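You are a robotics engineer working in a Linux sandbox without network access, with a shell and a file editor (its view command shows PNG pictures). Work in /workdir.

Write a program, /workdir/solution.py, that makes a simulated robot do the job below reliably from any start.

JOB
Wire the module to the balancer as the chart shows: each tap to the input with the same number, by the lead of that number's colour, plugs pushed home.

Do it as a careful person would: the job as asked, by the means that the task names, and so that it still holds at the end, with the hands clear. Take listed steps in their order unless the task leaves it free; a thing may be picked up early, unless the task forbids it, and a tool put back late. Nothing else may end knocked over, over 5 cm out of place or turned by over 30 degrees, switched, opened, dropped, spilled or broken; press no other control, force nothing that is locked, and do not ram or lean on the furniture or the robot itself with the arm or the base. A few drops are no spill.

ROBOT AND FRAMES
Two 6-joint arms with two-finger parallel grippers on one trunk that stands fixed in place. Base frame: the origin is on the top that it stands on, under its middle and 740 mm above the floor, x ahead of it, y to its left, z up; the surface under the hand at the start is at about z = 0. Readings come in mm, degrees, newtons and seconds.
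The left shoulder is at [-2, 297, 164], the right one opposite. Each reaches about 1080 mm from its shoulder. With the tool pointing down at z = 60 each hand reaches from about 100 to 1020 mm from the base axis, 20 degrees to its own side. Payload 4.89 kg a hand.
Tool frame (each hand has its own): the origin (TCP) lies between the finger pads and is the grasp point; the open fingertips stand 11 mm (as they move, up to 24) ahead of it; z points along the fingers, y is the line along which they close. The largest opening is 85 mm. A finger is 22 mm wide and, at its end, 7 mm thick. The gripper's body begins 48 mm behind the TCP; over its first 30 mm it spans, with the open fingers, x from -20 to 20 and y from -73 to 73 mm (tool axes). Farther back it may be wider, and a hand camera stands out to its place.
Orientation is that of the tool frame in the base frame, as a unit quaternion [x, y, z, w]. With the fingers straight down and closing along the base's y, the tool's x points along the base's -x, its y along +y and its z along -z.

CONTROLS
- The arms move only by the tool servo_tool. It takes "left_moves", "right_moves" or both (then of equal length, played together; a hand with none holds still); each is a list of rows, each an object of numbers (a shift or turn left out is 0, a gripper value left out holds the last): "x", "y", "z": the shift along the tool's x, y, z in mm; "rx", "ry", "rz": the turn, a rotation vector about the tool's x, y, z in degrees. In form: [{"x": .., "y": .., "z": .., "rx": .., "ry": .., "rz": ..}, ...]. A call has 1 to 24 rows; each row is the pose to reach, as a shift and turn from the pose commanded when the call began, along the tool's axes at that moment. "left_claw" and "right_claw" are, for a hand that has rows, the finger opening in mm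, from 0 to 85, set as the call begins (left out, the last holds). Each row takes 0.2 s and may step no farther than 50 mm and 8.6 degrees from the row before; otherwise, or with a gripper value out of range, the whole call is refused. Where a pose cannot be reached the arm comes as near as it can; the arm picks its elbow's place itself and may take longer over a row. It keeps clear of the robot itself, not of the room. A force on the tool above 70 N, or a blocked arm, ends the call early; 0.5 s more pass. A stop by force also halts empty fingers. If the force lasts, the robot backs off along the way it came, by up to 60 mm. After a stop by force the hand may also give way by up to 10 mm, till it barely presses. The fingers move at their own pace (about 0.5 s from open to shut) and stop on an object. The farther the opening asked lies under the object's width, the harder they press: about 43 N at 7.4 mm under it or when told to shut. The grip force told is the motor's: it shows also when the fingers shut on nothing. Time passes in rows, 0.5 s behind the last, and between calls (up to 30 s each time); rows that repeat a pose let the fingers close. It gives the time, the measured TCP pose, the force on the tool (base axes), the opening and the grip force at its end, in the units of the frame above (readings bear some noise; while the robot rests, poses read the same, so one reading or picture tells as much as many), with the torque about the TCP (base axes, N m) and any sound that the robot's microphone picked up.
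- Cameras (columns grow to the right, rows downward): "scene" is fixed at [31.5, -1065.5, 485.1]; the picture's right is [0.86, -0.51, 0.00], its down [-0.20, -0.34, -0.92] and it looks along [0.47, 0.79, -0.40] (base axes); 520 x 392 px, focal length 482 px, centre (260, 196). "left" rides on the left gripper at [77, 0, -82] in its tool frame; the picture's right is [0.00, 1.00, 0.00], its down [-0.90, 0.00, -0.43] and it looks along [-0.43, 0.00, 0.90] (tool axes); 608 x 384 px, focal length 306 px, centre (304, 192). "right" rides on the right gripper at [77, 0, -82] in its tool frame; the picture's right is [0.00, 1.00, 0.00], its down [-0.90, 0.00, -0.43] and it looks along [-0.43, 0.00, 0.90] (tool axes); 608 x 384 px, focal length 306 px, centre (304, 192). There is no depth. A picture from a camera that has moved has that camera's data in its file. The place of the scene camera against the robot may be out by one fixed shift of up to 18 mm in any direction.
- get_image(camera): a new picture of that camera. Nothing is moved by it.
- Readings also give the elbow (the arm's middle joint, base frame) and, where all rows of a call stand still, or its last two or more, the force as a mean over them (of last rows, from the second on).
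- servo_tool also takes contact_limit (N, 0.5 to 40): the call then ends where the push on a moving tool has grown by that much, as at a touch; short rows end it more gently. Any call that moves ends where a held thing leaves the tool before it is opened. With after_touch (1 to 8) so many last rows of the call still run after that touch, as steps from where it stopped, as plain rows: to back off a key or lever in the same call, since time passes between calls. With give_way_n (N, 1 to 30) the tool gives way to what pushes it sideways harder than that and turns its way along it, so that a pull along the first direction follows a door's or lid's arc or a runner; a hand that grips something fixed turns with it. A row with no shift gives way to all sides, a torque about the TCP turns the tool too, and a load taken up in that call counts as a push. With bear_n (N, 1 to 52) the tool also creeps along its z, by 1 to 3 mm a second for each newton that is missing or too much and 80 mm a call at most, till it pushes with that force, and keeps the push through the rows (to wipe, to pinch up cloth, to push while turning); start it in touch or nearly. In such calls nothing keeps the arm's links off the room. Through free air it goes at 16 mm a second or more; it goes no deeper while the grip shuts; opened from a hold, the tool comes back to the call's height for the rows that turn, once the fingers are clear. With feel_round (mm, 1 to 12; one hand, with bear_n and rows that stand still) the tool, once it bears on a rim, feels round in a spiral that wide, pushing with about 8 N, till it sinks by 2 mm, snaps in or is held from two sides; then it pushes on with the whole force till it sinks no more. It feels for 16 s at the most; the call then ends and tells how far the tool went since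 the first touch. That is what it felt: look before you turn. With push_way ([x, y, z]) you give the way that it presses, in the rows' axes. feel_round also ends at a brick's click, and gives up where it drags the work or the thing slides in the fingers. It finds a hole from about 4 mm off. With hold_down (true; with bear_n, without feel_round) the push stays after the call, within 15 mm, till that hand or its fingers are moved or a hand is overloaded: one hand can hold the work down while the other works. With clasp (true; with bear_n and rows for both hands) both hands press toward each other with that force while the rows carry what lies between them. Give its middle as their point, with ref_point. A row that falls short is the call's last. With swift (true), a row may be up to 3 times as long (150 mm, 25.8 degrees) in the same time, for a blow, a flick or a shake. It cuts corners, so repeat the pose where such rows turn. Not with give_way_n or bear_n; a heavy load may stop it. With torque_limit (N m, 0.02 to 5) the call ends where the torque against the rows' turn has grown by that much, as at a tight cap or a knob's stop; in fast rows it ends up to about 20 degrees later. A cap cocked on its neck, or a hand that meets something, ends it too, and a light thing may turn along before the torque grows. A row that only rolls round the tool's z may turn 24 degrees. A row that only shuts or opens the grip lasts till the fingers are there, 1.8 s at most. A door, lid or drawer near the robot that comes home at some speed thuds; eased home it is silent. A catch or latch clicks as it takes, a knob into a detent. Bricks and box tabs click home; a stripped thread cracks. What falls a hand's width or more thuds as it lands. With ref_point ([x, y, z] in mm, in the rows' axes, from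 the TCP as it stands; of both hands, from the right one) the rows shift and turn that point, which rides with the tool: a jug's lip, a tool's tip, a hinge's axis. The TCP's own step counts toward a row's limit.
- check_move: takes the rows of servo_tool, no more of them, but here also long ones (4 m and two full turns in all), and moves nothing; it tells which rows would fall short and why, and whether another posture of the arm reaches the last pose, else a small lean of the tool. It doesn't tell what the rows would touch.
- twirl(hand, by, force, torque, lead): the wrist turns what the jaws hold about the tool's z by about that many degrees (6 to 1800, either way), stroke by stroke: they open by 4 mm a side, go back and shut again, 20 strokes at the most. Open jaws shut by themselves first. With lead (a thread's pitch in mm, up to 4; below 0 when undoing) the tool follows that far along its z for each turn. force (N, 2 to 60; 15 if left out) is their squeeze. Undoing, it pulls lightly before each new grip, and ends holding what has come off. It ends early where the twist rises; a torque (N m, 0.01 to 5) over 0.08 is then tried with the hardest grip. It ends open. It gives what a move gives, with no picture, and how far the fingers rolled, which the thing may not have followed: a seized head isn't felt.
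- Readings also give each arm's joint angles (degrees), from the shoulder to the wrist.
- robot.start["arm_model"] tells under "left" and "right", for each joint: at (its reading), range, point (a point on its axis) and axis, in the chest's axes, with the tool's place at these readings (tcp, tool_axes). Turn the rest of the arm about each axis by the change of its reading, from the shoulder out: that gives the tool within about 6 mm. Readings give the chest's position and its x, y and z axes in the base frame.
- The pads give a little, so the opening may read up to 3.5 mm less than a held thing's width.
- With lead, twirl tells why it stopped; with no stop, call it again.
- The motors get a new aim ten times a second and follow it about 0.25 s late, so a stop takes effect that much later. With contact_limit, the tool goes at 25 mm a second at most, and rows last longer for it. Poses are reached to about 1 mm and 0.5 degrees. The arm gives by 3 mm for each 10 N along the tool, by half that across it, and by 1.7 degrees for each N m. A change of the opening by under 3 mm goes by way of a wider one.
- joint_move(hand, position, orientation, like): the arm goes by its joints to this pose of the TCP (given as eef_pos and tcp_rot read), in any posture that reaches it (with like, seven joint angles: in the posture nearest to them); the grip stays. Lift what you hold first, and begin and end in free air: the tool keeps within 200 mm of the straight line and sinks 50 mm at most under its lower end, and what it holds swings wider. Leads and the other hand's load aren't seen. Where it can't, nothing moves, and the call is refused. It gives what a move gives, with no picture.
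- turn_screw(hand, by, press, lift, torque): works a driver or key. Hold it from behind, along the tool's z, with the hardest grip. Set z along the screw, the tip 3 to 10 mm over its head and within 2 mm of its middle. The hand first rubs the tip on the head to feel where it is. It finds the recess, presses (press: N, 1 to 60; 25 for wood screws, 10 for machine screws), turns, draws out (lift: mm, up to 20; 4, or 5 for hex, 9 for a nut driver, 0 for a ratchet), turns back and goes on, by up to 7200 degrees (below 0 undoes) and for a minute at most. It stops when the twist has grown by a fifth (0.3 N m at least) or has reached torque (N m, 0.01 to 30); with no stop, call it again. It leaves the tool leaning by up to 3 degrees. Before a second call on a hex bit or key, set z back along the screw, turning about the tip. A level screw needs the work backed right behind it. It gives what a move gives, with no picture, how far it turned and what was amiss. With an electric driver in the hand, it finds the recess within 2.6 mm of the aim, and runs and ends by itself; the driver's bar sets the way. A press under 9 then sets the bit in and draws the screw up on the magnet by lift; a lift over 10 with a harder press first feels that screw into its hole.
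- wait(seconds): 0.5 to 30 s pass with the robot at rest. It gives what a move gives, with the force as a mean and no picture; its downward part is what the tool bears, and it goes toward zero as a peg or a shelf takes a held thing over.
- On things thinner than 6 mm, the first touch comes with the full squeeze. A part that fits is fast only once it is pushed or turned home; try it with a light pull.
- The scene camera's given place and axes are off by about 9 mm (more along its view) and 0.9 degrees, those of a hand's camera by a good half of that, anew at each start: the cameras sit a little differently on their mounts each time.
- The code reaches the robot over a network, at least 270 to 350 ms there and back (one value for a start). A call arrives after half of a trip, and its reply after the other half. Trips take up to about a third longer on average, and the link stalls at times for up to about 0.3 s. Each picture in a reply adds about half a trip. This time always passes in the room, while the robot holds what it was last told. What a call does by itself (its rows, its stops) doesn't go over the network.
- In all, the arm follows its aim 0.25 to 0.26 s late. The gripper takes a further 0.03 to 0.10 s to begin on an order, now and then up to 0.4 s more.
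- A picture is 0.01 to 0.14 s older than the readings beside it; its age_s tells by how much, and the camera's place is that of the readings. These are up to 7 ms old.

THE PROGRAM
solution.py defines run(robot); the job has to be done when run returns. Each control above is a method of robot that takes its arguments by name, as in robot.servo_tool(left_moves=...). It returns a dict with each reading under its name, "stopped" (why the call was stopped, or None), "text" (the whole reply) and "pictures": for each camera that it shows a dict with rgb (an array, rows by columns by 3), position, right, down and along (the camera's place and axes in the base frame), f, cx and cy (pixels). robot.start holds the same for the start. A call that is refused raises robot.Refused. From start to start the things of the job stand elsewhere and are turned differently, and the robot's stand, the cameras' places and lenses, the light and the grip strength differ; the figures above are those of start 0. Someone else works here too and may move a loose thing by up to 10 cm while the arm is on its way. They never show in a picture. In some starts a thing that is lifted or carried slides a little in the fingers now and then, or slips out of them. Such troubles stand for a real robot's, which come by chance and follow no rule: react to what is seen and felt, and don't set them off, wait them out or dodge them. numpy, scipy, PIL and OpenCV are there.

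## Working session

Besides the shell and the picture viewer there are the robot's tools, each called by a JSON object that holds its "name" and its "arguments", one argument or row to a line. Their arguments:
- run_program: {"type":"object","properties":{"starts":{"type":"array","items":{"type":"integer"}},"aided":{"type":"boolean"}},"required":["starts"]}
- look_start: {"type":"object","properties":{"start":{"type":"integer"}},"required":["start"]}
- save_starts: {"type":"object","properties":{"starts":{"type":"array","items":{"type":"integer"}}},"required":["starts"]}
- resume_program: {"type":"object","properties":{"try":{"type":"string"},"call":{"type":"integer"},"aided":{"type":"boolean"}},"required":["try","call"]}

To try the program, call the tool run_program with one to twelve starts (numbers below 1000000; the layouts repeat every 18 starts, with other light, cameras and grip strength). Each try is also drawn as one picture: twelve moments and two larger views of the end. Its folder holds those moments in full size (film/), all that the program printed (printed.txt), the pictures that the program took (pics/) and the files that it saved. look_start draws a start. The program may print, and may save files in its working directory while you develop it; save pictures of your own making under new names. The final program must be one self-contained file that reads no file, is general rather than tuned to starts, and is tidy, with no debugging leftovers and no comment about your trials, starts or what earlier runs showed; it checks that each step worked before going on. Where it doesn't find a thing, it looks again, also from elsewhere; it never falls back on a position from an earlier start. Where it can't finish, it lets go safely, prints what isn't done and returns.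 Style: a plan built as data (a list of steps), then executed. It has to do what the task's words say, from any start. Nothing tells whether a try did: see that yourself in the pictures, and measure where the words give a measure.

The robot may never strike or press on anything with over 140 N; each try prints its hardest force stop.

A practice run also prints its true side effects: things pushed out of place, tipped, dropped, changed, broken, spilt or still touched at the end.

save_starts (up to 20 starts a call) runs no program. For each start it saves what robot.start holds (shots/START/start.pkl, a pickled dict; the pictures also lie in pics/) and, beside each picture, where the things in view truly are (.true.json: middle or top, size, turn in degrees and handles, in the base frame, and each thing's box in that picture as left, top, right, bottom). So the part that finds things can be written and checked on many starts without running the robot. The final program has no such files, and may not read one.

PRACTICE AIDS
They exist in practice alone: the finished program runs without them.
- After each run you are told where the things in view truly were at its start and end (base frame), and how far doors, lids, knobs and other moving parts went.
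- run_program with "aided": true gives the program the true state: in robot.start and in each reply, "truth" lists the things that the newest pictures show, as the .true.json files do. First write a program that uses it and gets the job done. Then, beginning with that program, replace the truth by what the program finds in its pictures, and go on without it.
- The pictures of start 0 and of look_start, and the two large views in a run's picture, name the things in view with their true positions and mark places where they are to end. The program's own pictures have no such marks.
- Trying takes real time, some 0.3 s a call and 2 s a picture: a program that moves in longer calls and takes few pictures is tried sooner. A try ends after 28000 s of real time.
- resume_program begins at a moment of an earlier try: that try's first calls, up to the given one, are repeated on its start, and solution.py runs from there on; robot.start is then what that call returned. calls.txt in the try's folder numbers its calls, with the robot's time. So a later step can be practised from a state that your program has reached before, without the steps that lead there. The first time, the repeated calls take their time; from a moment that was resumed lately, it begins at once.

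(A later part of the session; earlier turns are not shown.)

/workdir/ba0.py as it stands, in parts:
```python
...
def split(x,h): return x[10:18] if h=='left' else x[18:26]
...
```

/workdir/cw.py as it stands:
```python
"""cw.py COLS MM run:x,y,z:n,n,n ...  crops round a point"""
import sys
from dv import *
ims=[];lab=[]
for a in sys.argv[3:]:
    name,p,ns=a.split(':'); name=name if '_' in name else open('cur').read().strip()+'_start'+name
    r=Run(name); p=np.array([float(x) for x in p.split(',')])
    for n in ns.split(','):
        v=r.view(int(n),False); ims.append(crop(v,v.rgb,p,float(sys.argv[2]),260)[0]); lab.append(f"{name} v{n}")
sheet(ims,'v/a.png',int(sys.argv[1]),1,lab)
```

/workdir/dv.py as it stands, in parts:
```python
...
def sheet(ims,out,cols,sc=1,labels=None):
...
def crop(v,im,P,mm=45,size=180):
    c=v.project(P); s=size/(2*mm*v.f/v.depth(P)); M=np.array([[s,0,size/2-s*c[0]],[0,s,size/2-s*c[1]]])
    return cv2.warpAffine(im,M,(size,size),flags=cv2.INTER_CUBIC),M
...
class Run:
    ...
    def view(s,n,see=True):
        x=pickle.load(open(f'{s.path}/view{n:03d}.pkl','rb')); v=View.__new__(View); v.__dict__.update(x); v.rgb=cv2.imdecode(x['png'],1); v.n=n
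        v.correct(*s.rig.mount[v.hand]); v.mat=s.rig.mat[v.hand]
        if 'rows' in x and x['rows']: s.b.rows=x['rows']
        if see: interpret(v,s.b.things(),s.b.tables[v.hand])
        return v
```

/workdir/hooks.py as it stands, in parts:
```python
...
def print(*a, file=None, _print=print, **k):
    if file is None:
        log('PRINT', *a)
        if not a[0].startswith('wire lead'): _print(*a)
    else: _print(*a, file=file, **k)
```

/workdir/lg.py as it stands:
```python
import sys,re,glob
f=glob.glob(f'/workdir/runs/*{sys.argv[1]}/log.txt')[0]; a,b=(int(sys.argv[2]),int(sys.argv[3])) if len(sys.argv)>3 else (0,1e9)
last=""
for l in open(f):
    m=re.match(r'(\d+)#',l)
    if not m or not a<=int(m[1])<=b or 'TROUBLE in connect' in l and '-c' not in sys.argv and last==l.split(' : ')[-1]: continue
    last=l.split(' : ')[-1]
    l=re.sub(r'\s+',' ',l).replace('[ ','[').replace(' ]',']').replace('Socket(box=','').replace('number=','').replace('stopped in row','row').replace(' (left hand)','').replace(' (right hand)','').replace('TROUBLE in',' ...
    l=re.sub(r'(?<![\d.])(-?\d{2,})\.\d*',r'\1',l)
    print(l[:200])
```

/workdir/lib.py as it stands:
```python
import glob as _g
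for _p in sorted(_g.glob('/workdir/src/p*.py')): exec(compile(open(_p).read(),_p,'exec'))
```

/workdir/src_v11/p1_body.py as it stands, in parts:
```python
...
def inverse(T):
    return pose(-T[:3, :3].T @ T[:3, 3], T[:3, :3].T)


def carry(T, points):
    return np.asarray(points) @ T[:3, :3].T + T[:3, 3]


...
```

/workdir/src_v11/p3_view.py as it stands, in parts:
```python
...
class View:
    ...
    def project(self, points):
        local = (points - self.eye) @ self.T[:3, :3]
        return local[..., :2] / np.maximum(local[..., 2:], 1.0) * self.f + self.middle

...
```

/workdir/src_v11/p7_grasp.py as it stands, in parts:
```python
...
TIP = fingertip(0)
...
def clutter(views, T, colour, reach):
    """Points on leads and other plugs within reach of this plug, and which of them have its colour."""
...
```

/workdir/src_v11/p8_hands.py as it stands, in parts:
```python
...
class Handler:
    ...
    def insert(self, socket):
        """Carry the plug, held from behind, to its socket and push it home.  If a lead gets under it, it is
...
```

```bash
cd /workdir; cat > t52.py <<'E'
import sys,re; sys.path.insert(0,'/workdir')
from dv import *
ims=[];lab=[]
for a in sys.argv[1:]:
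    s,n=a.split(':'); n=int(n); r=Run('034_start'+s)
    f=[f for f in r.fits if f['what']=='fit' and max(f['views'])<n][-1]
    V=[r.view(k) for k in f['views']]; after=r.view(n,False); tool=after.tools[after.hand][0]
    pts,own=clutter(V,f['T'],f['colour'],60)
    L=carry(inverse(tool),pts[own]); near=(np.abs(L[:,0])<11)&(np.abs(L[:,1])<10)&(L[:,2]>0)&(L[:,2]<45)
    tip=carry(tool,[0,0,TIP])
    print(a,f['colour'],len(V),'tip',tip,'n',near.sum(),'y',np.percentile(L[near,1],[5,50,95]) if near.any() else None,'z-tip',np.percentile(L[near,2]-TIP,[5,50,95]) if near.any() else None)
    for v in V[:3]:
        im,M=crop(v,v.rgb,tip,35,230); im=im.copy()
        px=lambda Q:np.round((v.project(np.array(Q,float))@M[:,:2].T+M[:,2])).astype(np.int32)
        for p in px(pts[own][near]): cv2.circle(im,tuple(map(int,p)),0,(0,255,0),-1)
        cv2.polylines(im,[px(carry(tool,np.array([[-11,0,TIP-10],[-11,0,TIP],[11,0,TIP],[11,0,TIP-10]])))],False,(255,0,255),1)
        ims.append(im); lab.append(f'{a} v{v.n}')
sheet(ims,'/workdir/v/a.png',6,1,lab)
E
python3 t52.py 54:52 54:100 54:158 55:44 55:75 56:26 56:38 57:56 57:76 61:77
```

```text
54:52 brown 3 tip [479.86  46.12  57.35] n 31 y [-2.05  1.64  8.2 ] z-tip [-12.65  -6.64  19.4 ]
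54:100 orange 3 tip [506.05  22.9   35.25] n 63 y [-9.07 -2.04  2.23] z-tip [-10.76   1.2   11.02]
54:158 blue 3 tip [ 291.79 -569.18    9.55] n 79 y [-2.03  1.65  8.42] z-tip [-1.13  2.42  6.08]
55:44 brown 3 tip [208.83 122.87  66.21] n 63 y [-4.62 -1.64  1.65] z-tip [ 6.24 12.27 18.3 ]
55:75 red 3 tip [337.66 205.16  20.01] n 39 y [-2.14  1.83  6.27] z-tip [-16.19  -9.99  -0.19]
56:26 black 3 tip [471.69 101.52  41.56] n 143 y [-7.46 -3.89  0.36] z-tip [-18.44   5.57  15.59]
56:38 black 3 tip [521.94  94.81  22.06] n 71 y [-3.2  -0.86  2.97] z-tip [-5.94  2.07 12.07]
57:56 red 3 tip [450.62 210.96  33.62] n 35 y [-3.49 -1.13  0.55] z-tip [-12.98  -6.38  19.62]
57:76 red 3 tip [351.08 155.06  56.62] n 47 y [-8.76  0.05  8.59] z-tip [-13.36  -3.4   20.63]
61:77 red 3 tip [391.84 243.53  26.53] n 108 y [-1.58  6.08  9.37] z-tip [-7.48 10.57 20.57]
```

View /workdir/v/a.png

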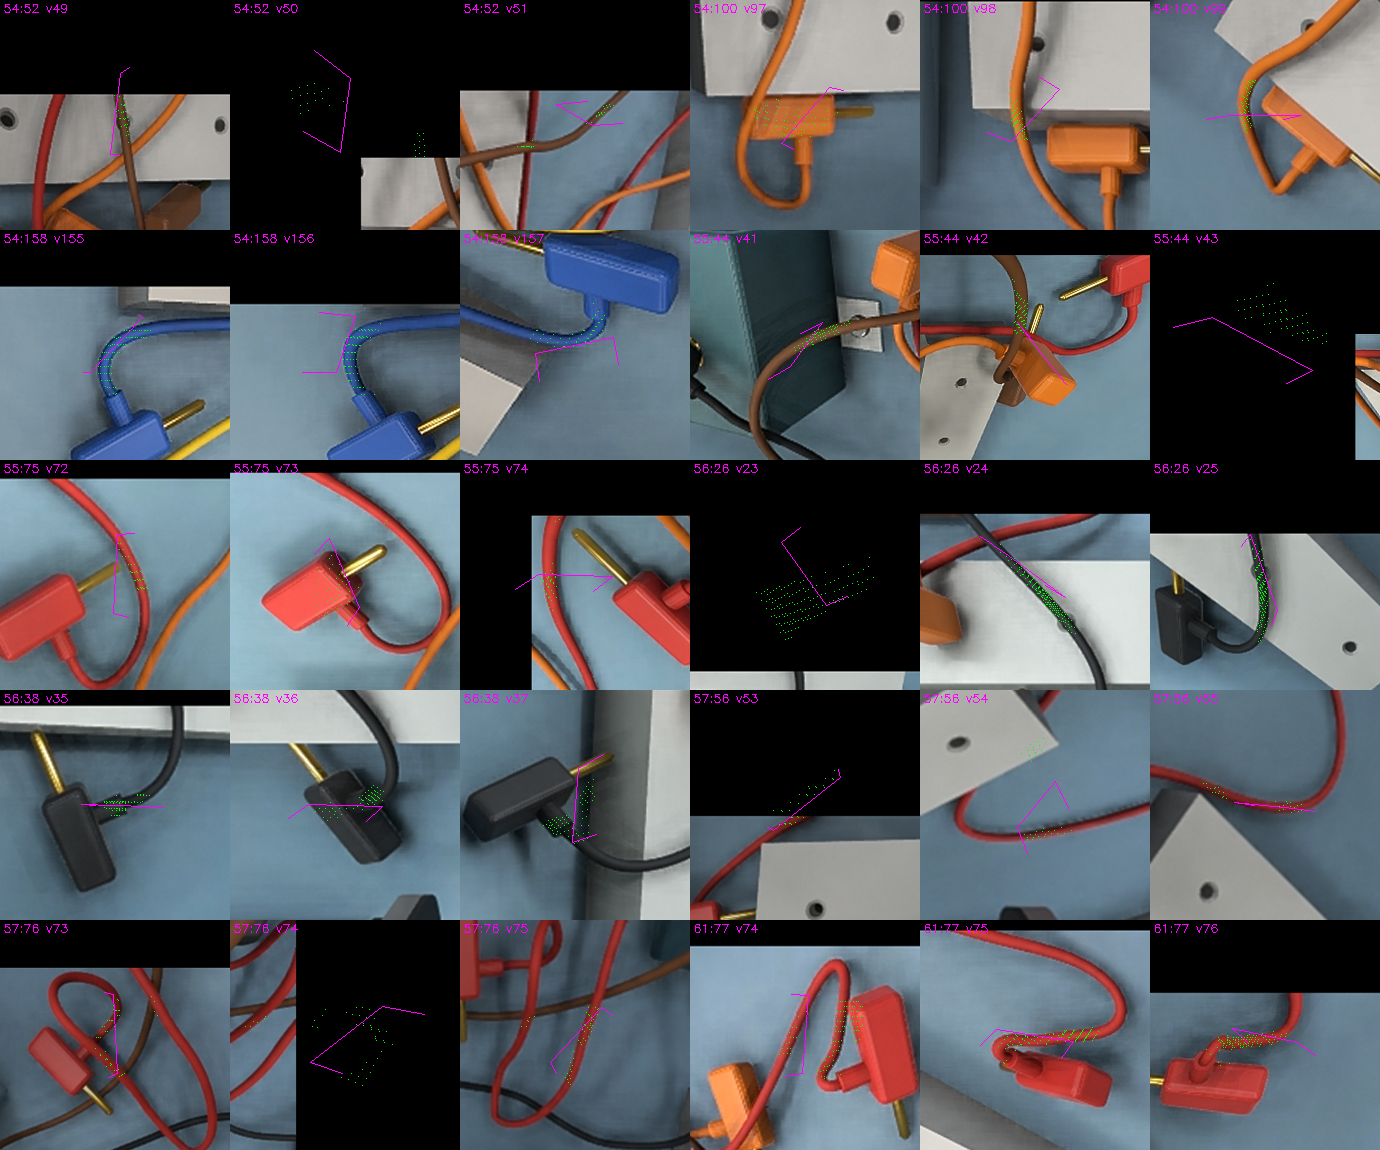

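```bash
cd /workdir; python3 lg.py 034_start56 225 1110 | grep -v -E "noway|study|light" | cut -c1-170
```

```text
240#141 fit black [46, 47, 48] [443 -98 116] q 0.13 lead 0.01 pin z -1.0 boot z 0.03 root 119 te [-0.5 0.2 -0.6] 
243#143 fit black [46, 47, 48, 49] [443 -98 116] q 0.12 lead 0.0 pin z -1.0 boot z -0.02 root 137 te [-0.9 0.5 -0.6] 
252#149 fit black [50, 51, 52] [519 -166 16] q 0.05 lead 0.07 pin z 0.95 boot z -0.29 root 181 
286#166 . r [-114 133 216] F [-0.6, -0.9, 0.1] w 85 right hand out of reach, approached as far as the arm can: row 6 (row 6: the arm would meet the robots body; short by 
289#167 . r [-105 24 639] F [0.0, -0.2, 0.1] w 85 right hand out of reach, approached as far as the arm can: row 8 (row 8: the arm would meet the robots body; short by 39
326#182 fit black [62, 63, 64] [-75 19 33] q 0.5 lead 0.01 pin z -0.95 boot z 0.24 root 308 
330#184 fit black [62, 63, 64, 65] [-75 20 33] q 0.51 lead 0.02 pin z 0.11 boot z 0.25 root 299 
344#186 . r [-417 53 746] F [0.6, 0.3, 0.6] w 85 right hand out of reach, approached as far as the arm can: row 18 (row 18: the arm would meet the robots body; short by 2
349#188 . r [-417 53 745] F [-0.6, 0.0, -1.3] w 85 right hand out of reach, approached as far as the arm can: row 1 (row 1: the arm would meet the robots body; short by 3
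353#189 . r [-416 53 749] F [0.3, -0.8, 0.0] w 85 right hand out of reach, approached as far as the arm can: row 1 (row 1: the arm would meet the robots body; short by 48
358#191 fit black [62, 63, 64, 65, 66] [-78 15 27] q 0.48 lead 0.02 pin z 0.68 boot z -0.09 root 306 
385#201 . r [114 -57 503] F [0.5, -0.1, 0.2] w 85 right hand out of reach, approached as far as the arm can: row 12 (row 12: the arm would meet the robots body; short by 
395#205 fit black [70, 71, 72] [-72 -17 29] q 0.43 lead 0.0 pin z 0.11 boot z 0.85 root 321 
428#208 . l [306 489 267] F [-0.5, -0.1, -0.5] w 85 left hand out of reach, approached as far as the arm can: row 9 (row 9: the arm would meet the robots body; short by 3
436#211 fit black [70, 71, 72, 73] [-76 -18 26] q 0.4 lead 0.0 pin z -0.09 boot z 0.68 root 330 
440#212 . l [-167 143 141] F [0.4, -0.8, -0.5] w 85 the left upper arm leant on something, up to 136 N row 4: the arm was blocked (upper arm on something outside) 
441#214 fit black [70, 71, 72, 73, 74] [-61 3.5 5.8] q 0.27 lead 0.02 pin z 0.01 boot z -0.13 root 285 
449#215 . l [-335 185 93] F [1.1, -0.1, 0.4] w 85 the left upper arm leant on something, up to 65 N row 7: the arm was blocked (upper arm on something outside) 
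456#216 . l [-170 -11 83] F [-0.6, -0.3, -0.1] w 85 the left upper arm leant on something, up to 12 N 
500#226 fit black [75, 76, 77] [-79 25 26] q 0.28 lead 0.02 pin z 0.82 boot z 0.57 root 326 
544#232 fit black [78, 79, 80] [-89 -95 27] q 0.32 lead 0.02 pin z 0.93 boot z 0.08 root 325 
562#242 fit black [83, 84, 85] [808 -270 11] q 0.67 lead 0.0 pin z 0.22 boot z 0.68 root 323 
565#244 fit black [83, 84, 85, 86] [805 -269 13] q 0.64 lead 0.01 pin z 0.5 boot z -0.35 root 345 
568#246 fit black [83, 84, 85, 86, 87] [805 -268 13] q 0.68 lead 0.01 pin z 0.43 boot z -0.39 root 346 
568#246 connect 
568#246 seize lead right merit -16 open 13 slant 28 wound -127 -43  
589#251 shut right lead 0.1 view 88 
592#253 !! seize : the fingers shut to 0.1 mm 
592#253 PRINT wire lead 1: the fingers shut to 0.1 mm 
592#253 locate ===== black [module, balancer] stuck [534 88 7.7] pinched False 
624#265 fit black [91, 92, 93] [523 -187 17] q 0.24 lead 0.02 pin z 0.88 boot z -0.42 root 165 
659#274 fit black [94, 95, 96] [517 95 29] q 0.72 lead 0.01 pin z -0.39 boot z -0.52 root 18 te [-1.1 -9.4 -16] 
662#276 fit black [94, 95, 96, 97] [534 88 8.] q 0.76 lead 0.08 pin z 0.07 boot z 0.27 root 19 te [-1.1 0.5 0.4] 
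662#276 connect 
662#276 seize lead left merit -8.21 open 13 slant 0.0 wound 17 -65  
676#284 shut left lead 0.0 view 98 
680#286 !! seize : the fingers shut to 0.0 mm 
680#286 PRINT wire lead 1: the fingers shut to 0.0 mm 
680#286 locate ===== black [module, balancer] stuck [534 88 7.7] pinched False 
721#310 fit black [107, 108, 109] [534 88 7.2] q 0.84 lead 0.05 pin z 0.08 boot z 0.33 root 20 te [-1. 0.7 1.] 
721#310 connect 
721#310 seize body left merit -9.87 open 25 slant 19 wound 18 -61  
733#315 lift 
735#316 put_down [551 183 3.] 
750#320 locate ===== black [module, balancer] stuck None pinched False 
766#331 fit black [112, 113, 114] [548 182 7.4] q 0.8 lead 0.05 pin z 0.05 boot z 0.39 root 33 te [-0.8 -0.7 1.1] 
766#331 connect 
766#331 seize pin right merit 1.37 open 17 slant 0.0 wound 4 -21  
779#336 lift 
781#337 hand_over 
795#338 receive [445 38 140] 
800#341 held black pin [115, 116] q 0.53 tip [-0.7 0. -2.1] deg 8.4 te [-1.2 0.4 -0.6] 
813#349 insert module, 0) 
832#355 held black top [117, 118] q 0.85 tip [0.6 -0.8 -0.7] deg 1.07 te [-1.3 1.6 -1.4] 
834#356 . l [440 -96 183] F [0.3, 0.4, 1.2] w 12 row 1: LIMIT 
834#356 gauge False 0.0 
842#362 held black top [119, 120] q 0.86 tip [-0.1 -0.2 -0.2] deg 0.65 te [-1.2 1. -1.5] 
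847#364 . l [439 -98 183] F [-0.2, 0.1, 1.9] w 12 row 1: LIMIT 
847#364 gauge False 0.0 
853#369 held black top [121, 122] q 0.86 tip [0.1 0.2 -0.1] deg 0.4 te [-0.4 1.1 -1.5] 
858#371 . l [439 -97 183] F [-0.4, 0.7, 1.8] w 12 row 1: LIMIT 
858#371 gauge False 0.0 
864#376 held black top [123, 124] q 0.85 tip [0.4 0.1 -0.1] deg 0.76 te [-1.2 1.9 -1.6] 
867#377 . l [440 -97 183] F [0.2, -0.1, 1.7] w 12 row 1: LIMIT 
867#377 gauge False 0.0 
875#383 held black top [125, 126] q 0.84 tip [-0.3 0. -0.] deg 0.24 te [-0.5 1.3 -2.] 
879#385 . l [439 -98 183] F [-0.3, -0.6, 2.4] w 12 row 1: LIMIT 
879#385 gauge False 0.0 
881#386 !! insert : the plug does not go in 
881#386 put_down [499 219 3.] 
906#390 !! connect : the plug does not go in 
906#390 PRINT wire lead 1: the plug does not go in 
906#390 locate ===== black [module, balancer] stuck None pinched False 
922#401 fit black [129, 130, 131] [509 178 14] q 0.82 lead 0.14 pin z 0.65 boot z 0.23 root 19 te [-0.5 -0.7 1.4] 
922#401 connect 
922#401 seize pin left merit -0.37 open 17 slant 41 wound 32 12  
936#408 lift 
938#409 hand_over 
946#410 receive [447 41 138] 
950#413 held black pin [132, 133] q 0.61 tip [-0.7 -0.3 1.] deg 10 te [-1. -0.5 -0.4] 
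963#422 insert module, 0) 
983#429 held black top [134, 135] q 0.53 tip [-1.2 -0.4 0.7] deg 1.64 te [-0.3 0.1 0.1] 
990#431 . r [420 -99 156] F [0.1, -0.9, 2.7] w 13 row 2: LIMIT 
990#431 gauge False 0.0 
998#436 held black top [136, 137] q 0.52 tip [0.1 0.2 -0.2] deg 0.33 te [-0.7 -0.6 0.2] 
1004#438 . r [420 -100 156] F [0.5, -0.9, 4.8] w 12 row 2: LIMIT 
1004#438 gauge False 0.0 
1012#443 held black top [138, 139] q 0.46 tip [-0.1 0.4 -0.2] deg 0.83 te [-1.1 -0.1 0.1] 
1017#444 . r [422 -101 152] F [-2.3, -0.2, -0.5] w 12 row 2: LIMIT 
1017#444 gauge False 0.0 
1027#450 held black top [140, 141] q 0.49 tip [-0. -0.1 0.2] deg 0.19 te [-0.5 -0.3 0.2] 
1034#452 . r [421 -98 156] F [-0.6, -0.1, 0.9] w 12 row 2: LIMIT 
1034#452 gauge False 0.0 
1042#457 held black top [142, 143] q 0.47 tip [-0.2 0.1 0.] deg 0.44 te [-1. -0.4 -0.5] 
1042#457 module True [1. -0.2 0.] 
1046#458 . r [422 -98 156] F [-0.3, -0.4, 2.8] w 12 row 2: LIMIT 
1046#458 gauge False 0.0 
1048#459 !! insert : the plug does not go in 
1048#459 put_down [439 215 3.] 
1074#464 !! connect : the plug does not go in 
1074#464 PRINT wire lead 1: the plug does not go in 
1074#464 locate ===== brown [module, balancer] stuck None pinched False 
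1096#477 fit brown [146, 147, 148] [185 195 6.3] q 0.7 lead 0.04 pin z 0.02 boot z 0.15 root 46 te [-0.7 -0.4 0.5] 
1096#477 connect 
1096#477 seize pin left merit 1.15 open 17 slant 12 wound 14 -14  
1110#483 lift 
```

```bash
cd /workdir; grep -c -E "leant|blocked" runs/03[34]_start*/log.txt; grep -h -E "leant|blocked" runs/034_start*/log.txt | cut -c1-200; python3 lg.py 034_start64 1050 1830 | grep -v -E "noway|study|light|connect $|!! |lift|hand_over|receive" | cut -c1-150
```

```text
runs/033_start1/log.txt:0
runs/033_start10/log.txt:0
runs/033_start11/log.txt:1
runs/033_start13/log.txt:0
runs/033_start15/log.txt:0
runs/033_start17/log.txt:0
runs/033_start19/log.txt:0
runs/033_start23/log.txt:0
runs/033_start5/log.txt:0
runs/033_start6/log.txt:0
runs/033_start7/log.txt:0
runs/034_start54/log.txt:0
runs/034_start55/log.txt:9
runs/034_start56/log.txt:3
runs/034_start57/log.txt:0
runs/034_start59/log.txt:0
runs/034_start61/log.txt:0
runs/034_start64/log.txt:0
runs/034_start65/log.txt:0
runs/034_start67/log.txt:0
runs/034_start69/log.txt:0
runs/034_start71/log.txt:0
2248#1098    . l [ 362.6 -324.    44.4] F [0.0, 0.2, -0.2] w 40.3 the left forearm leant on something, up to 23 N
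2249#1099    . l [ 363.3 -323.9   44.2] F [-0.3, -0.4, -0.1] w 40.3 the left forearm leant on something, up to 17 N
2250#1100    . l [ 364.5 -324.7   43.5] F [0.0, 0.5, 0.1] w 40.3 the left forearm leant on something, up to 20 N
2251#1101    . l [ 364.3 -324.3   43.8] F [0.1, -0.5, -0.2] w 40.3 the left forearm leant on something, up to 24 N
2252#1102    . l [ 364.1 -324.3   44.3] F [-0.1, -0.6, -0.2] w 40.3 the left forearm leant on something, up to 32 N
2253#1103    . l [ 364.2 -324.5   44.4] F [-0.6, -0.1, -0.1] w 40.3 the left forearm leant on something, up to 35 N
2255#1104    . l [ 374.6 -327.6   31.5] F [0.0, -0.6, 0.3] w 40.3 the left forearm leant on something, up to 43 N
2256#1105    . l [ 375.  -327.4   32.2] F [-1.0, 0.0, 0.2] w 35.0 the left forearm leant on something, up to 31 N
2259#1106    . l [ 374.6 -325.8   45.4] F [0.2, 1.6, -1.3] w 32.4 the left forearm leant on something, up to 31 N stopped in row 11 (left hand): LIMIT
440#212    . l [-167.8  143.3  141.4] F [0.4, -0.8, -0.5] w 85.3 the left upper arm leant on something, up to 136 N stopped in row 4 (left hand): the arm was blocked (upper arm on something outside)
449#215    . l [-335.8  185.    93.9] F [1.1, -0.1, 0.4] w 85.3 the left upper arm leant on something, up to 65 N stopped in row 7 (left hand): the arm was blocked (upper arm on something outside)
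456#216    . l [-170.6  -11.1   83.8] F [-0.6, -0.3, -0.1] w 85.3 the left upper arm leant on something, up to 12 N
1068#501 held white top [100, 101] q 0.19 tip [0.3 -1.3 15] deg 1.95 
1075#503 . l [308 -160 112] F [-0.4, -0.2, -0.4] w 13 row 2: LIMIT 
1075#503 gauge False 0.0 
1090#509 held white top [102, 103] q -0.32 tip [-10 0.3 -2.3] deg 15 
1099#511 . l [306 -160 112] F [-0.2, -0.1, -0.4] w 13 row 2: LIMIT 
1099#511 gauge False 0.0 
1115#518 held white top [104, 105] q 0.24 tip [-6.6 -1.2 13] deg 10 
1124#520 . l [305 -156 110] F [0.4, 0.7, -0.8] w 13 row 2: LIMIT 
1124#520 gauge False 0.0 
1142#527 held white top [106, 107] q -0.3 tip [-12 0.3 -2.5] deg 17 
1146#528 . r [177 -297 540] F [-0.1, -0.7, -0.6] w 85 right hand out of reach, approached as far as the arm can: row 12 (row 12: the arm would meet th
1154#530 . l [304 -159 111] F [0.1, 0.7, -0.1] w 13 row 2: LIMIT 
1154#530 gauge False 0.0 
1169#535 . r [-76 -258 228] F [0.1, 0.2, 1.1] w 85 right hand out of reach, approached as far as the arm can: row 8 (row 8: the arm would meet the rob
1172#537 held white top [108, 109] q -0.27 tip [-10 -0.2 -1.4] deg 14 
1180#538 . l [303 -159 108] F [-0.7, 0.5, -0.1] w 13 row 2: LIMIT 
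1180#538 gauge False 0.0 
1182#539 put_down [362 -298 3.] 
1202#542 . l [357 -306 61] F [0.1, -0.8, 1.1] w 13 row 13: LIMIT 
1204#544 . l [350 -324 87] F [0.4, 0.2, 0.6] w 24 left hand out of reach, approached as far as the arm can: row 2 (row 2: joint 3 at its end (1 is at 
1204#544 PRINT wire lead 8: the plug does not go in 
1204#544 locate ===== white [module, balancer] stuck None pinched False 
1222#555 fit white [112, 113, 114] [364 -285 33] q 0.62 lead 0.16 pin z -0.97 boot z -0.06 root 80 
1222#555 seize top right merit 4.31 open 23 slant 13 wound 56 -11  
1234#561 insert balancer, 7) 
1257#566 held white top [115, 116] q 0.3 tip [2.5 0.5 0.4] deg 3.6 
1272#570 . r [283 -157 105] F [0.3, 0.5, 0.3] w 12 row 6: LIMIT 
1273#571 gauge True -0.46 
1285#579 . r [274 -157 87] F [0.4, 0.3, 0.5] w 12 heard: snap row 8: LIMIT 
1285#579 pushed 0.4 snap 1 F 0.5 boot -55 winding 51 view 
1288#581 locate ===== white [module] stuck None pinched False 
1302#592 fit white [119, 120, 121] [226 -358 6.] q 0.88 lead 0.08 pin z 0.01 boot z -0.13 root 30 
1302#592 seize lead left merit -10 open 13 slant 0.0 wound -23 157 anchor [274 -159 71] 
1308#594 PRINT wire lead 8: the left hand finds no clear way 
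1308#594 locate ===== white [module] stuck None pinched False 
1320#604 fit white [124, 125, 126] [226 -358 5.9] q 0.87 lead 0.08 pin z 0.02 boot z -0.1 root 30 
1320#604 free 
1320#604 seize ends left merit -18 open 40 slant 0.9 wound -47 0 anchor [274 -159 71] 
1336#610 . l [221 -364 35] F [-0.3, 0.7, 0.4] w 40 row 5: LIMIT 
1339#612 PRINT wire lead 8: the fingers met something on the way in 
1339#612 locate ===== white [module] stuck None pinched True 
1358#624 fit white [129, 130, 131] [226 -369 5.8] q 0.76 lead 0.06 pin z 0.01 boot z -0.13 root 30 
1358#624 free 
1358#624 seize length left merit 8.12 open 58 slant 0.52 wound -48 0 anchor [274 -159 71] 
1384#634 comes up True w 50 
1384#634 put_down [334 -286 3.] 
1400#638 locate ===== white [module] stuck None pinched False 
1418#649 fit white [134, 135, 136] [323 -323 6.4] q 0.79 lead 0.05 pin z 0.0 boot z 0.1 root 30 
1418#649 seize lead right merit -9.87 open 19 slant 0.0 wound 25 117 anchor [274 -159 71] 
1430#655 shut right lead 0.2 view 137 
1434#657 PRINT wire lead 8: the fingers shut to 0.2 mm 
1434#657 locate ===== white [module] stuck None pinched False 
1451#668 fit white [140, 141, 142] [323 -323 5.6] q 0.82 lead 0.05 pin z 0.03 boot z -0.02 root 31 
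1451#668 seize lead right merit -7.65 open 13 slant 0.0 wound 150 0 anchor [274 -159 71] 
1464#674 put_down [398 -282 3.] 
1478#678 locate ===== white [module] stuck None pinched False 
1493#689 fit white [145, 146, 147] [392 -295 6.2] q 0.72 lead 0.04 pin z 0.03 boot z 0.08 root 70 
1493#689 seize lead right merit -6.11 open 19 slant 0.0 wound -14 160 anchor [274 -159 71] 
1512#699 put_down [398 -382 3.] 
1522#701 . r [397 -360 36] F [1.3, 0.6, 1.5] w 1.9 row 14: LIMIT 
1525#703 locate ===== white [module] stuck None pinched False 
1540#714 fit white [150, 151, 152] [407 -384 6.1] q 0.8 lead 0.06 pin z 0.02 boot z -0.11 root 65 
1540#714 seize lead right merit -6.43 open 19 slant 0.0 wound -21 149 anchor [274 -159 71] 
1554#720 put_down [334 -346 3.] 
1568#724 locate ===== white [module] stuck None pinched False 
1584#735 fit white [155, 156, 157] [324 -357 6.2] q 0.84 lead 0.06 pin z 0.01 boot z 0.02 root 27 
1584#735 seize lead right merit -5.89 open 19 slant 0.0 wound 78 -5 anchor [274 -159 71] 
1602#742 put_down [542 -234 3.] 
1622#744 . r [527 -207 55] F [-2.4, 0.2, 2.2] w 1.8 row 12: LIMIT 
1626#746 locate ===== white [module] stuck None pinched False 
1641#757 fit white [160, 161, 162] [520 -219 9.5] q 0.89 lead 0.1 pin z 0.24 boot z 0.1 root 29 
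1641#757 seize lead right merit -6.6 open 19 slant 0.0 wound -8 0 anchor [274 -159 71] 
1659#766 put_down [554 -290 3.] 
1663#767 . r [490 -224 149] F [-6.7, 1.9, -1.9] w 2.4 row 2: LIMIT 
1663#767 put_down [554 -290 3.] 
1665#768 . r [488 -223 160] F [-8.1, 2.8, -3.8] w 2.4 row 1: LIMIT 
1665#768 PRINT wire lead 8: the right hand was stopped on its way 
1665#768 give_up 
1670#769 . r [490 -224 73] F [0.6, 1.0, 1.3] w 2.4 row 21: LIMIT 
1672#771 locate ===== white [module] stuck None pinched False 
1688#782 fit white [165, 166, 167] [508 -228 17] q 0.75 lead 0.15 pin z 0.92 boot z -0.39 root 19 
1688#782 seize lead right merit -7.31 open 19 slant 0.0 wound 28 157 anchor [274 -159 71] 
1700#788 put_down [554 -290 3.] 
1705#789 . r [497 -234 172] F [-5.5, 2.0, -3.1] w 2.1 row 2: LIMIT 
1705#789 put_down [554 -290 3.] 
1707#790 . r [491 -233 185] F [-6.7, 2.5, -4.6] w 2.1 row 2: LIMIT 
1707#790 PRINT wire lead 8: the right hand was stopped on its way 
1707#790 give_up 
1717#794 locate ===== white [module] stuck None pinched False 
1732#805 fit white [170, 171, 172] [519 -240 17] q 0.76 lead 0.03 pin z 0.78 boot z -0.63 root 17 
1732#805 seize pin right merit -8.23 open 17 slant 29 wound 16 149 anchor [274 -159 71] 
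1749#814 shut right pin 0.0 view 173 
1752#816 PRINT wire lead 8: the fingers shut to 0.0 mm 
1752#816 locate ===== white [module] stuck None pinched False 
1768#827 fit white [176, 177, 178] [511 -246 17] q 0.72 lead 0.05 pin z 0.83 boot z -0.56 root 11 
1768#827 free 
1768#827 seize sides right merit 10 open 26 slant 50 wound 67 6 anchor [274 -159 71] 
1776#829 . r [522 -217 43] F [1.7, -1.9, 0.9] w 26 row 1: LIMIT 
1779#831 PRINT wire lead 8: the fingers met something on the way in 
1779#831 locate ===== blue [module, balancer] stuck None pinched False 
1796#842 fit blue [181, 182, 183] [198 -433 5.9] q 0.93 lead 0.06 pin z 0.01 boot z -0.07 root 25 
1796#842 seize lead left merit -8.56 open 19 slant 0.0 wound -12 71  
1816#852 shut left lead 0.3 view 184 
1820#854 PRINT wire lead 7: the fingers shut to 0.3 mm 
1820#854 locate ===== blue [module, balancer] stuck None pinched False 
```

```bash
cd /workdir; python3 cw.py 6 70 64:226,-358,10:119,120,121 64:323,-323,10:134,135,136 64:392,-295,10:145,146,147 64:407,-384,10:150,151,152 65:375,155,10:48,49,50 65:361,200,10:336,337,338
```

```text
(no output)
```

View /workdir/v/a.png

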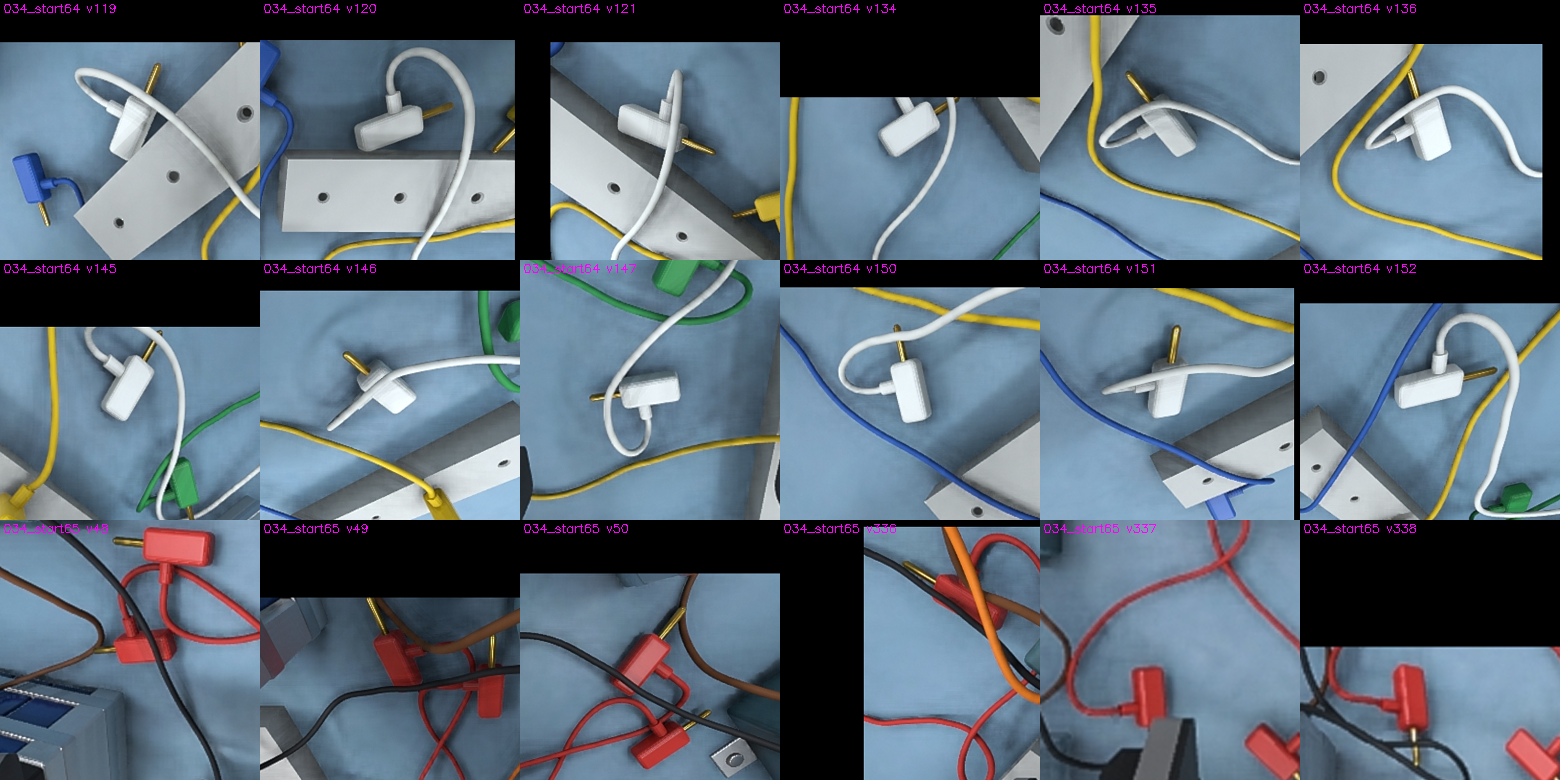

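```bash
cd /workdir; python3 lg.py 034_start65 400 760 | grep -v -E "noway|study|light|connect $|!! |lift|hand_over|receive" | cut -c1-150;  python3 lg.py 034_start65 2850 3210 | grep -v -E "noway|study|light|connect $|!! |lift|hand_over|receive" | cut -c1-150
```

```text
404#189 held brown top [44, 45] q 0.29 tip [-0.3 0.4 0.3] deg 1.15 te [0.4 0.9 -0.5] 
417#193 . r [282 75 105] F [-0.9, 0.3, 0.3] w 12 row 5: LIMIT 
418#194 gauge True 0.68 
426#198 . r [274 77 88] F [-0.2, 1.1, 1.5] w 12 heard: snap row 8: LIMIT 
426#198 pushed 0.4 snap 1 F 1.5 boot 55 winding 49 view 
428#200 locate ===== red [module, balancer] stuck None pinched False 
447#211 fit red [48, 49, 50] [321 182 7.3] q 0.85 lead 0.09 pin z 0.04 boot z 0.09 root 61 te [0.3 -0.3 -0.6] 
447#211 seize lead left merit -8.54 open 19 slant 0.0 wound -53 72  
461#218 shut left lead 0.0 view 51 
465#220 PRINT wire lead 3: the fingers shut to 0.0 mm 
465#220 locate ===== red [module, balancer] stuck None pinched False 
480#231 fit red [54, 55, 56] [321 182 7.3] q 0.88 lead 0.1 pin z 0.01 boot z 0.27 root 61 te [0.1 0. -0.4] 
480#231 seize lead left merit -6.27 open 19 slant 0.0 wound -22 53  
494#240 shut left lead 0.0 view 57 
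497#242 PRINT wire lead 3: the fingers shut to 0.0 mm 
497#242 locate ===== red [module, balancer] stuck None pinched False 
513#253 fit red [60, 61, 62] [321 182 7.1] q 0.88 lead 0.09 pin z 0.01 boot z 0.32 root 60 te [0. -0.2 -0.1] 
513#253 seize lead left merit -6.13 open 19 slant 0.0 wound 11 12  
526#259 shut left lead 0.2 view 63 
529#261 PRINT wire lead 3: the fingers shut to 0.2 mm 
529#261 locate ===== red [module, balancer] stuck None pinched False 
545#272 fit red [66, 67, 68] [321 182 7.3] q 0.88 lead 0.11 pin z -0.0 boot z 0.31 root 60 te [0. -0.1 -0.3] 
545#272 PRINT wire lead 3: its plug cannot be taken where it lies 
545#272 locate ===== red [module, balancer] stuck [321 182 7.3] pinched False 
562#282 fit red [71, 72, 73] [320 181 6.] q 0.91 lead 0.1 pin z 0.05 boot z 0.15 root 61 te [0.4 0.1 0.5] 
562#282 seize lead left merit -10 open 13 slant 0.0 wound -18 51  
578#289 put_down [350 235 3.] 
597#291 . l [367 190 31] F [0.6, -1.2, 1.5] w 2.5 row 15: LIMIT 
600#293 locate ===== red [module, balancer] stuck None pinched False 
622#305 fit red [76, 77, 78] [358 188 8.2] q 0.87 lead 0.06 pin z 0.03 boot z 0.19 root 87 te [1.1 0.3 0.5] 
622#305 seize lead left merit -7.86 open 19 slant 0.0 wound -117 0  
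638#312 shut left lead 0.0 view 79 
642#314 PRINT wire lead 3: the fingers shut to 0.0 mm 
642#314 locate ===== red [module, balancer] stuck None pinched False 
657#325 fit red [82, 83, 84] [357 188 8.2] q 0.87 lead 0.08 pin z 0.04 boot z 0.54 root 86 te [1.1 0.4 0.4] 
657#325 seize lead left merit -7.51 open 19 slant 0.0 wound -138 -5  
680#331 shut left lead 0.0 view 85 
684#333 PRINT wire lead 3: the fingers shut to 0.0 mm 
684#333 locate ===== red [module, balancer] stuck None pinched False 
699#344 fit red [88, 89, 90] [358 188 7.9] q 0.87 lead 0.07 pin z 0.03 boot z 0.54 root 86 te [1. 0.1 0.8] 
699#344 seize lead left merit -7.17 open 19 slant 0.0 wound 59 2  
709#349 shut left lead 0.0 view 91 
713#351 PRINT wire lead 3: the fingers shut to 0.0 mm 
713#351 locate ===== red [module, balancer] stuck None pinched False 
728#362 fit red [94, 95, 96] [357 188 7.5] q 0.86 lead 0.09 pin z 0.06 boot z 0.44 root 86 te [1.2 0.1 0.9] 
728#362 PRINT wire lead 3: its plug cannot be taken where it lies 
728#362 locate ===== orange [module, balancer] stuck None pinched False 
753#375 fit orange [99, 100, 101] [235 232 40] q 0.51 lead 0.15 pin z -1.0 boot z 0.04 root 12 te [1.2 1.6 -0.] 
753#375 seize top left merit 5.33 open 23 slant 2.72 wound -17 -98  
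2853#1403 shut left lead 0.0 view 321 
2857#1405 PRINT wire lead 3: the fingers shut to 0.0 mm 
2857#1405 locate ===== red [module, balancer] stuck [376 158 7.6] pinched False 
2873#1416 fit red [324, 325, 326] [376 158 7.2] q 0.89 lead 0.08 pin z 0.04 boot z 0.01 root 91 te [0.5 -0.3 0.5] 
2873#1416 seize lead left merit -10 open 19 slant 0.0 wound 43 22  
2890#1421 . l [411 210 27] F [-0.8, 0.0, 2.3] w 19 row 5: LIMIT 
2894#1423 put_down [402 267 3.] 
2916#1428 locate ===== red [module, balancer] stuck None pinched False 
2932#1439 fit red [329, 330, 331] [411 252 7.] q 0.87 lead 0.05 pin z 0.03 boot z 0.09 root 56 te [1.4 1.3 0.7] 
2932#1439 seize pin left merit 2.97 open 17 slant 0.0 wound -45 -49  
2948#1446 PRINT wire lead 3: the plug slipped in the left hand 
2948#1446 give_up 
2950#1448 locate ===== red [module, balancer] stuck None pinched False 
2966#1459 fit red [334, 335, 336] [350 157 6.3] q 0.56 lead 0.03 pin z 0.06 boot z -0.07 root 96 te [1.8 0.4 0.2] 
2966#1459 seize pin left merit -1.97 open 17 slant 0.0 wound -146 4  
2987#1467 . l [384 157 139] F [-4.2, -1.8, -4.5] w 4.1 row 3: LIMIT 
2987#1467 put_down [346 295 3.] 
2989#1468 . l [382 156 147] F [-2.2, -0.6, -1.2] w 4.1 row 1: LIMIT 
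2989#1468 PRINT wire lead 3: the left hand was stopped on its way 
2989#1468 give_up 
2995#1471 locate ===== red [module, balancer] stuck None pinched False 
3012#1482 fit red [339, 340, 341] [385 188 9.] q 0.74 lead 0.08 pin z 0.03 boot z 0.58 root 67 te [1.8 0.6 0.8] 
3012#1482 seize lead left merit -8.5 open 19 slant 0.0 wound -157 41  
3025#1490 shut left lead 0.0 view 342 
3029#1492 PRINT wire lead 3: the fingers shut to 0.0 mm 
3029#1492 locate ===== red [module, balancer] stuck None pinched False 
3046#1503 fit red [345, 346, 347] [385 189 8.7] q 0.77 lead 0.08 pin z 0.04 boot z 0.65 root 66 te [1.4 0.3 1.] 
3046#1503 seize lead left merit -9.88 open 13 slant 0.0 wound 166 83  
3058#1510 shut left lead 0.1 view 348 
3062#1512 PRINT wire lead 3: the fingers shut to 0.1 mm 
3062#1512 locate ===== red [module, balancer] stuck None pinched False 
3076#1523 fit red [351, 352, 353] [415 255 7.6] q 0.9 lead 0.1 pin z 0.02 boot z 0.12 root 49 te [1.2 1.1 0.2] 
3076#1523 seize lead left merit -4.9 open 19 slant 0.0 wound -61 -54  
3095#1532 put_down [350 299 3.] 
3111#1537 locate ===== red [module, balancer] stuck None pinched False 
3128#1548 fit red [356, 357, 358] [378 297 9.5] q 0.9 lead 0.05 pin z 0.03 boot z 0.67 root 87 te [-0.1 0.6 0.2] 
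3128#1548 seize pin left merit 3.16 open 17 slant 0.0 wound -54 -5  
3166#1564 held red pin [359, 360] q 0.71 tip [1.2 0.6 1.8] deg 13 te [1. 0.8 -0.] 
3179#1573 insert balancer, 2) 
3198#1578 held red top [361, 362] q 0.49 tip [0.2 0.5 -0.5] deg 0.75 te [0.4 0.6 -1.1] 
3202#1579 PRINT dev time limit 
3202#1579 cpu 328 MB 252 
```

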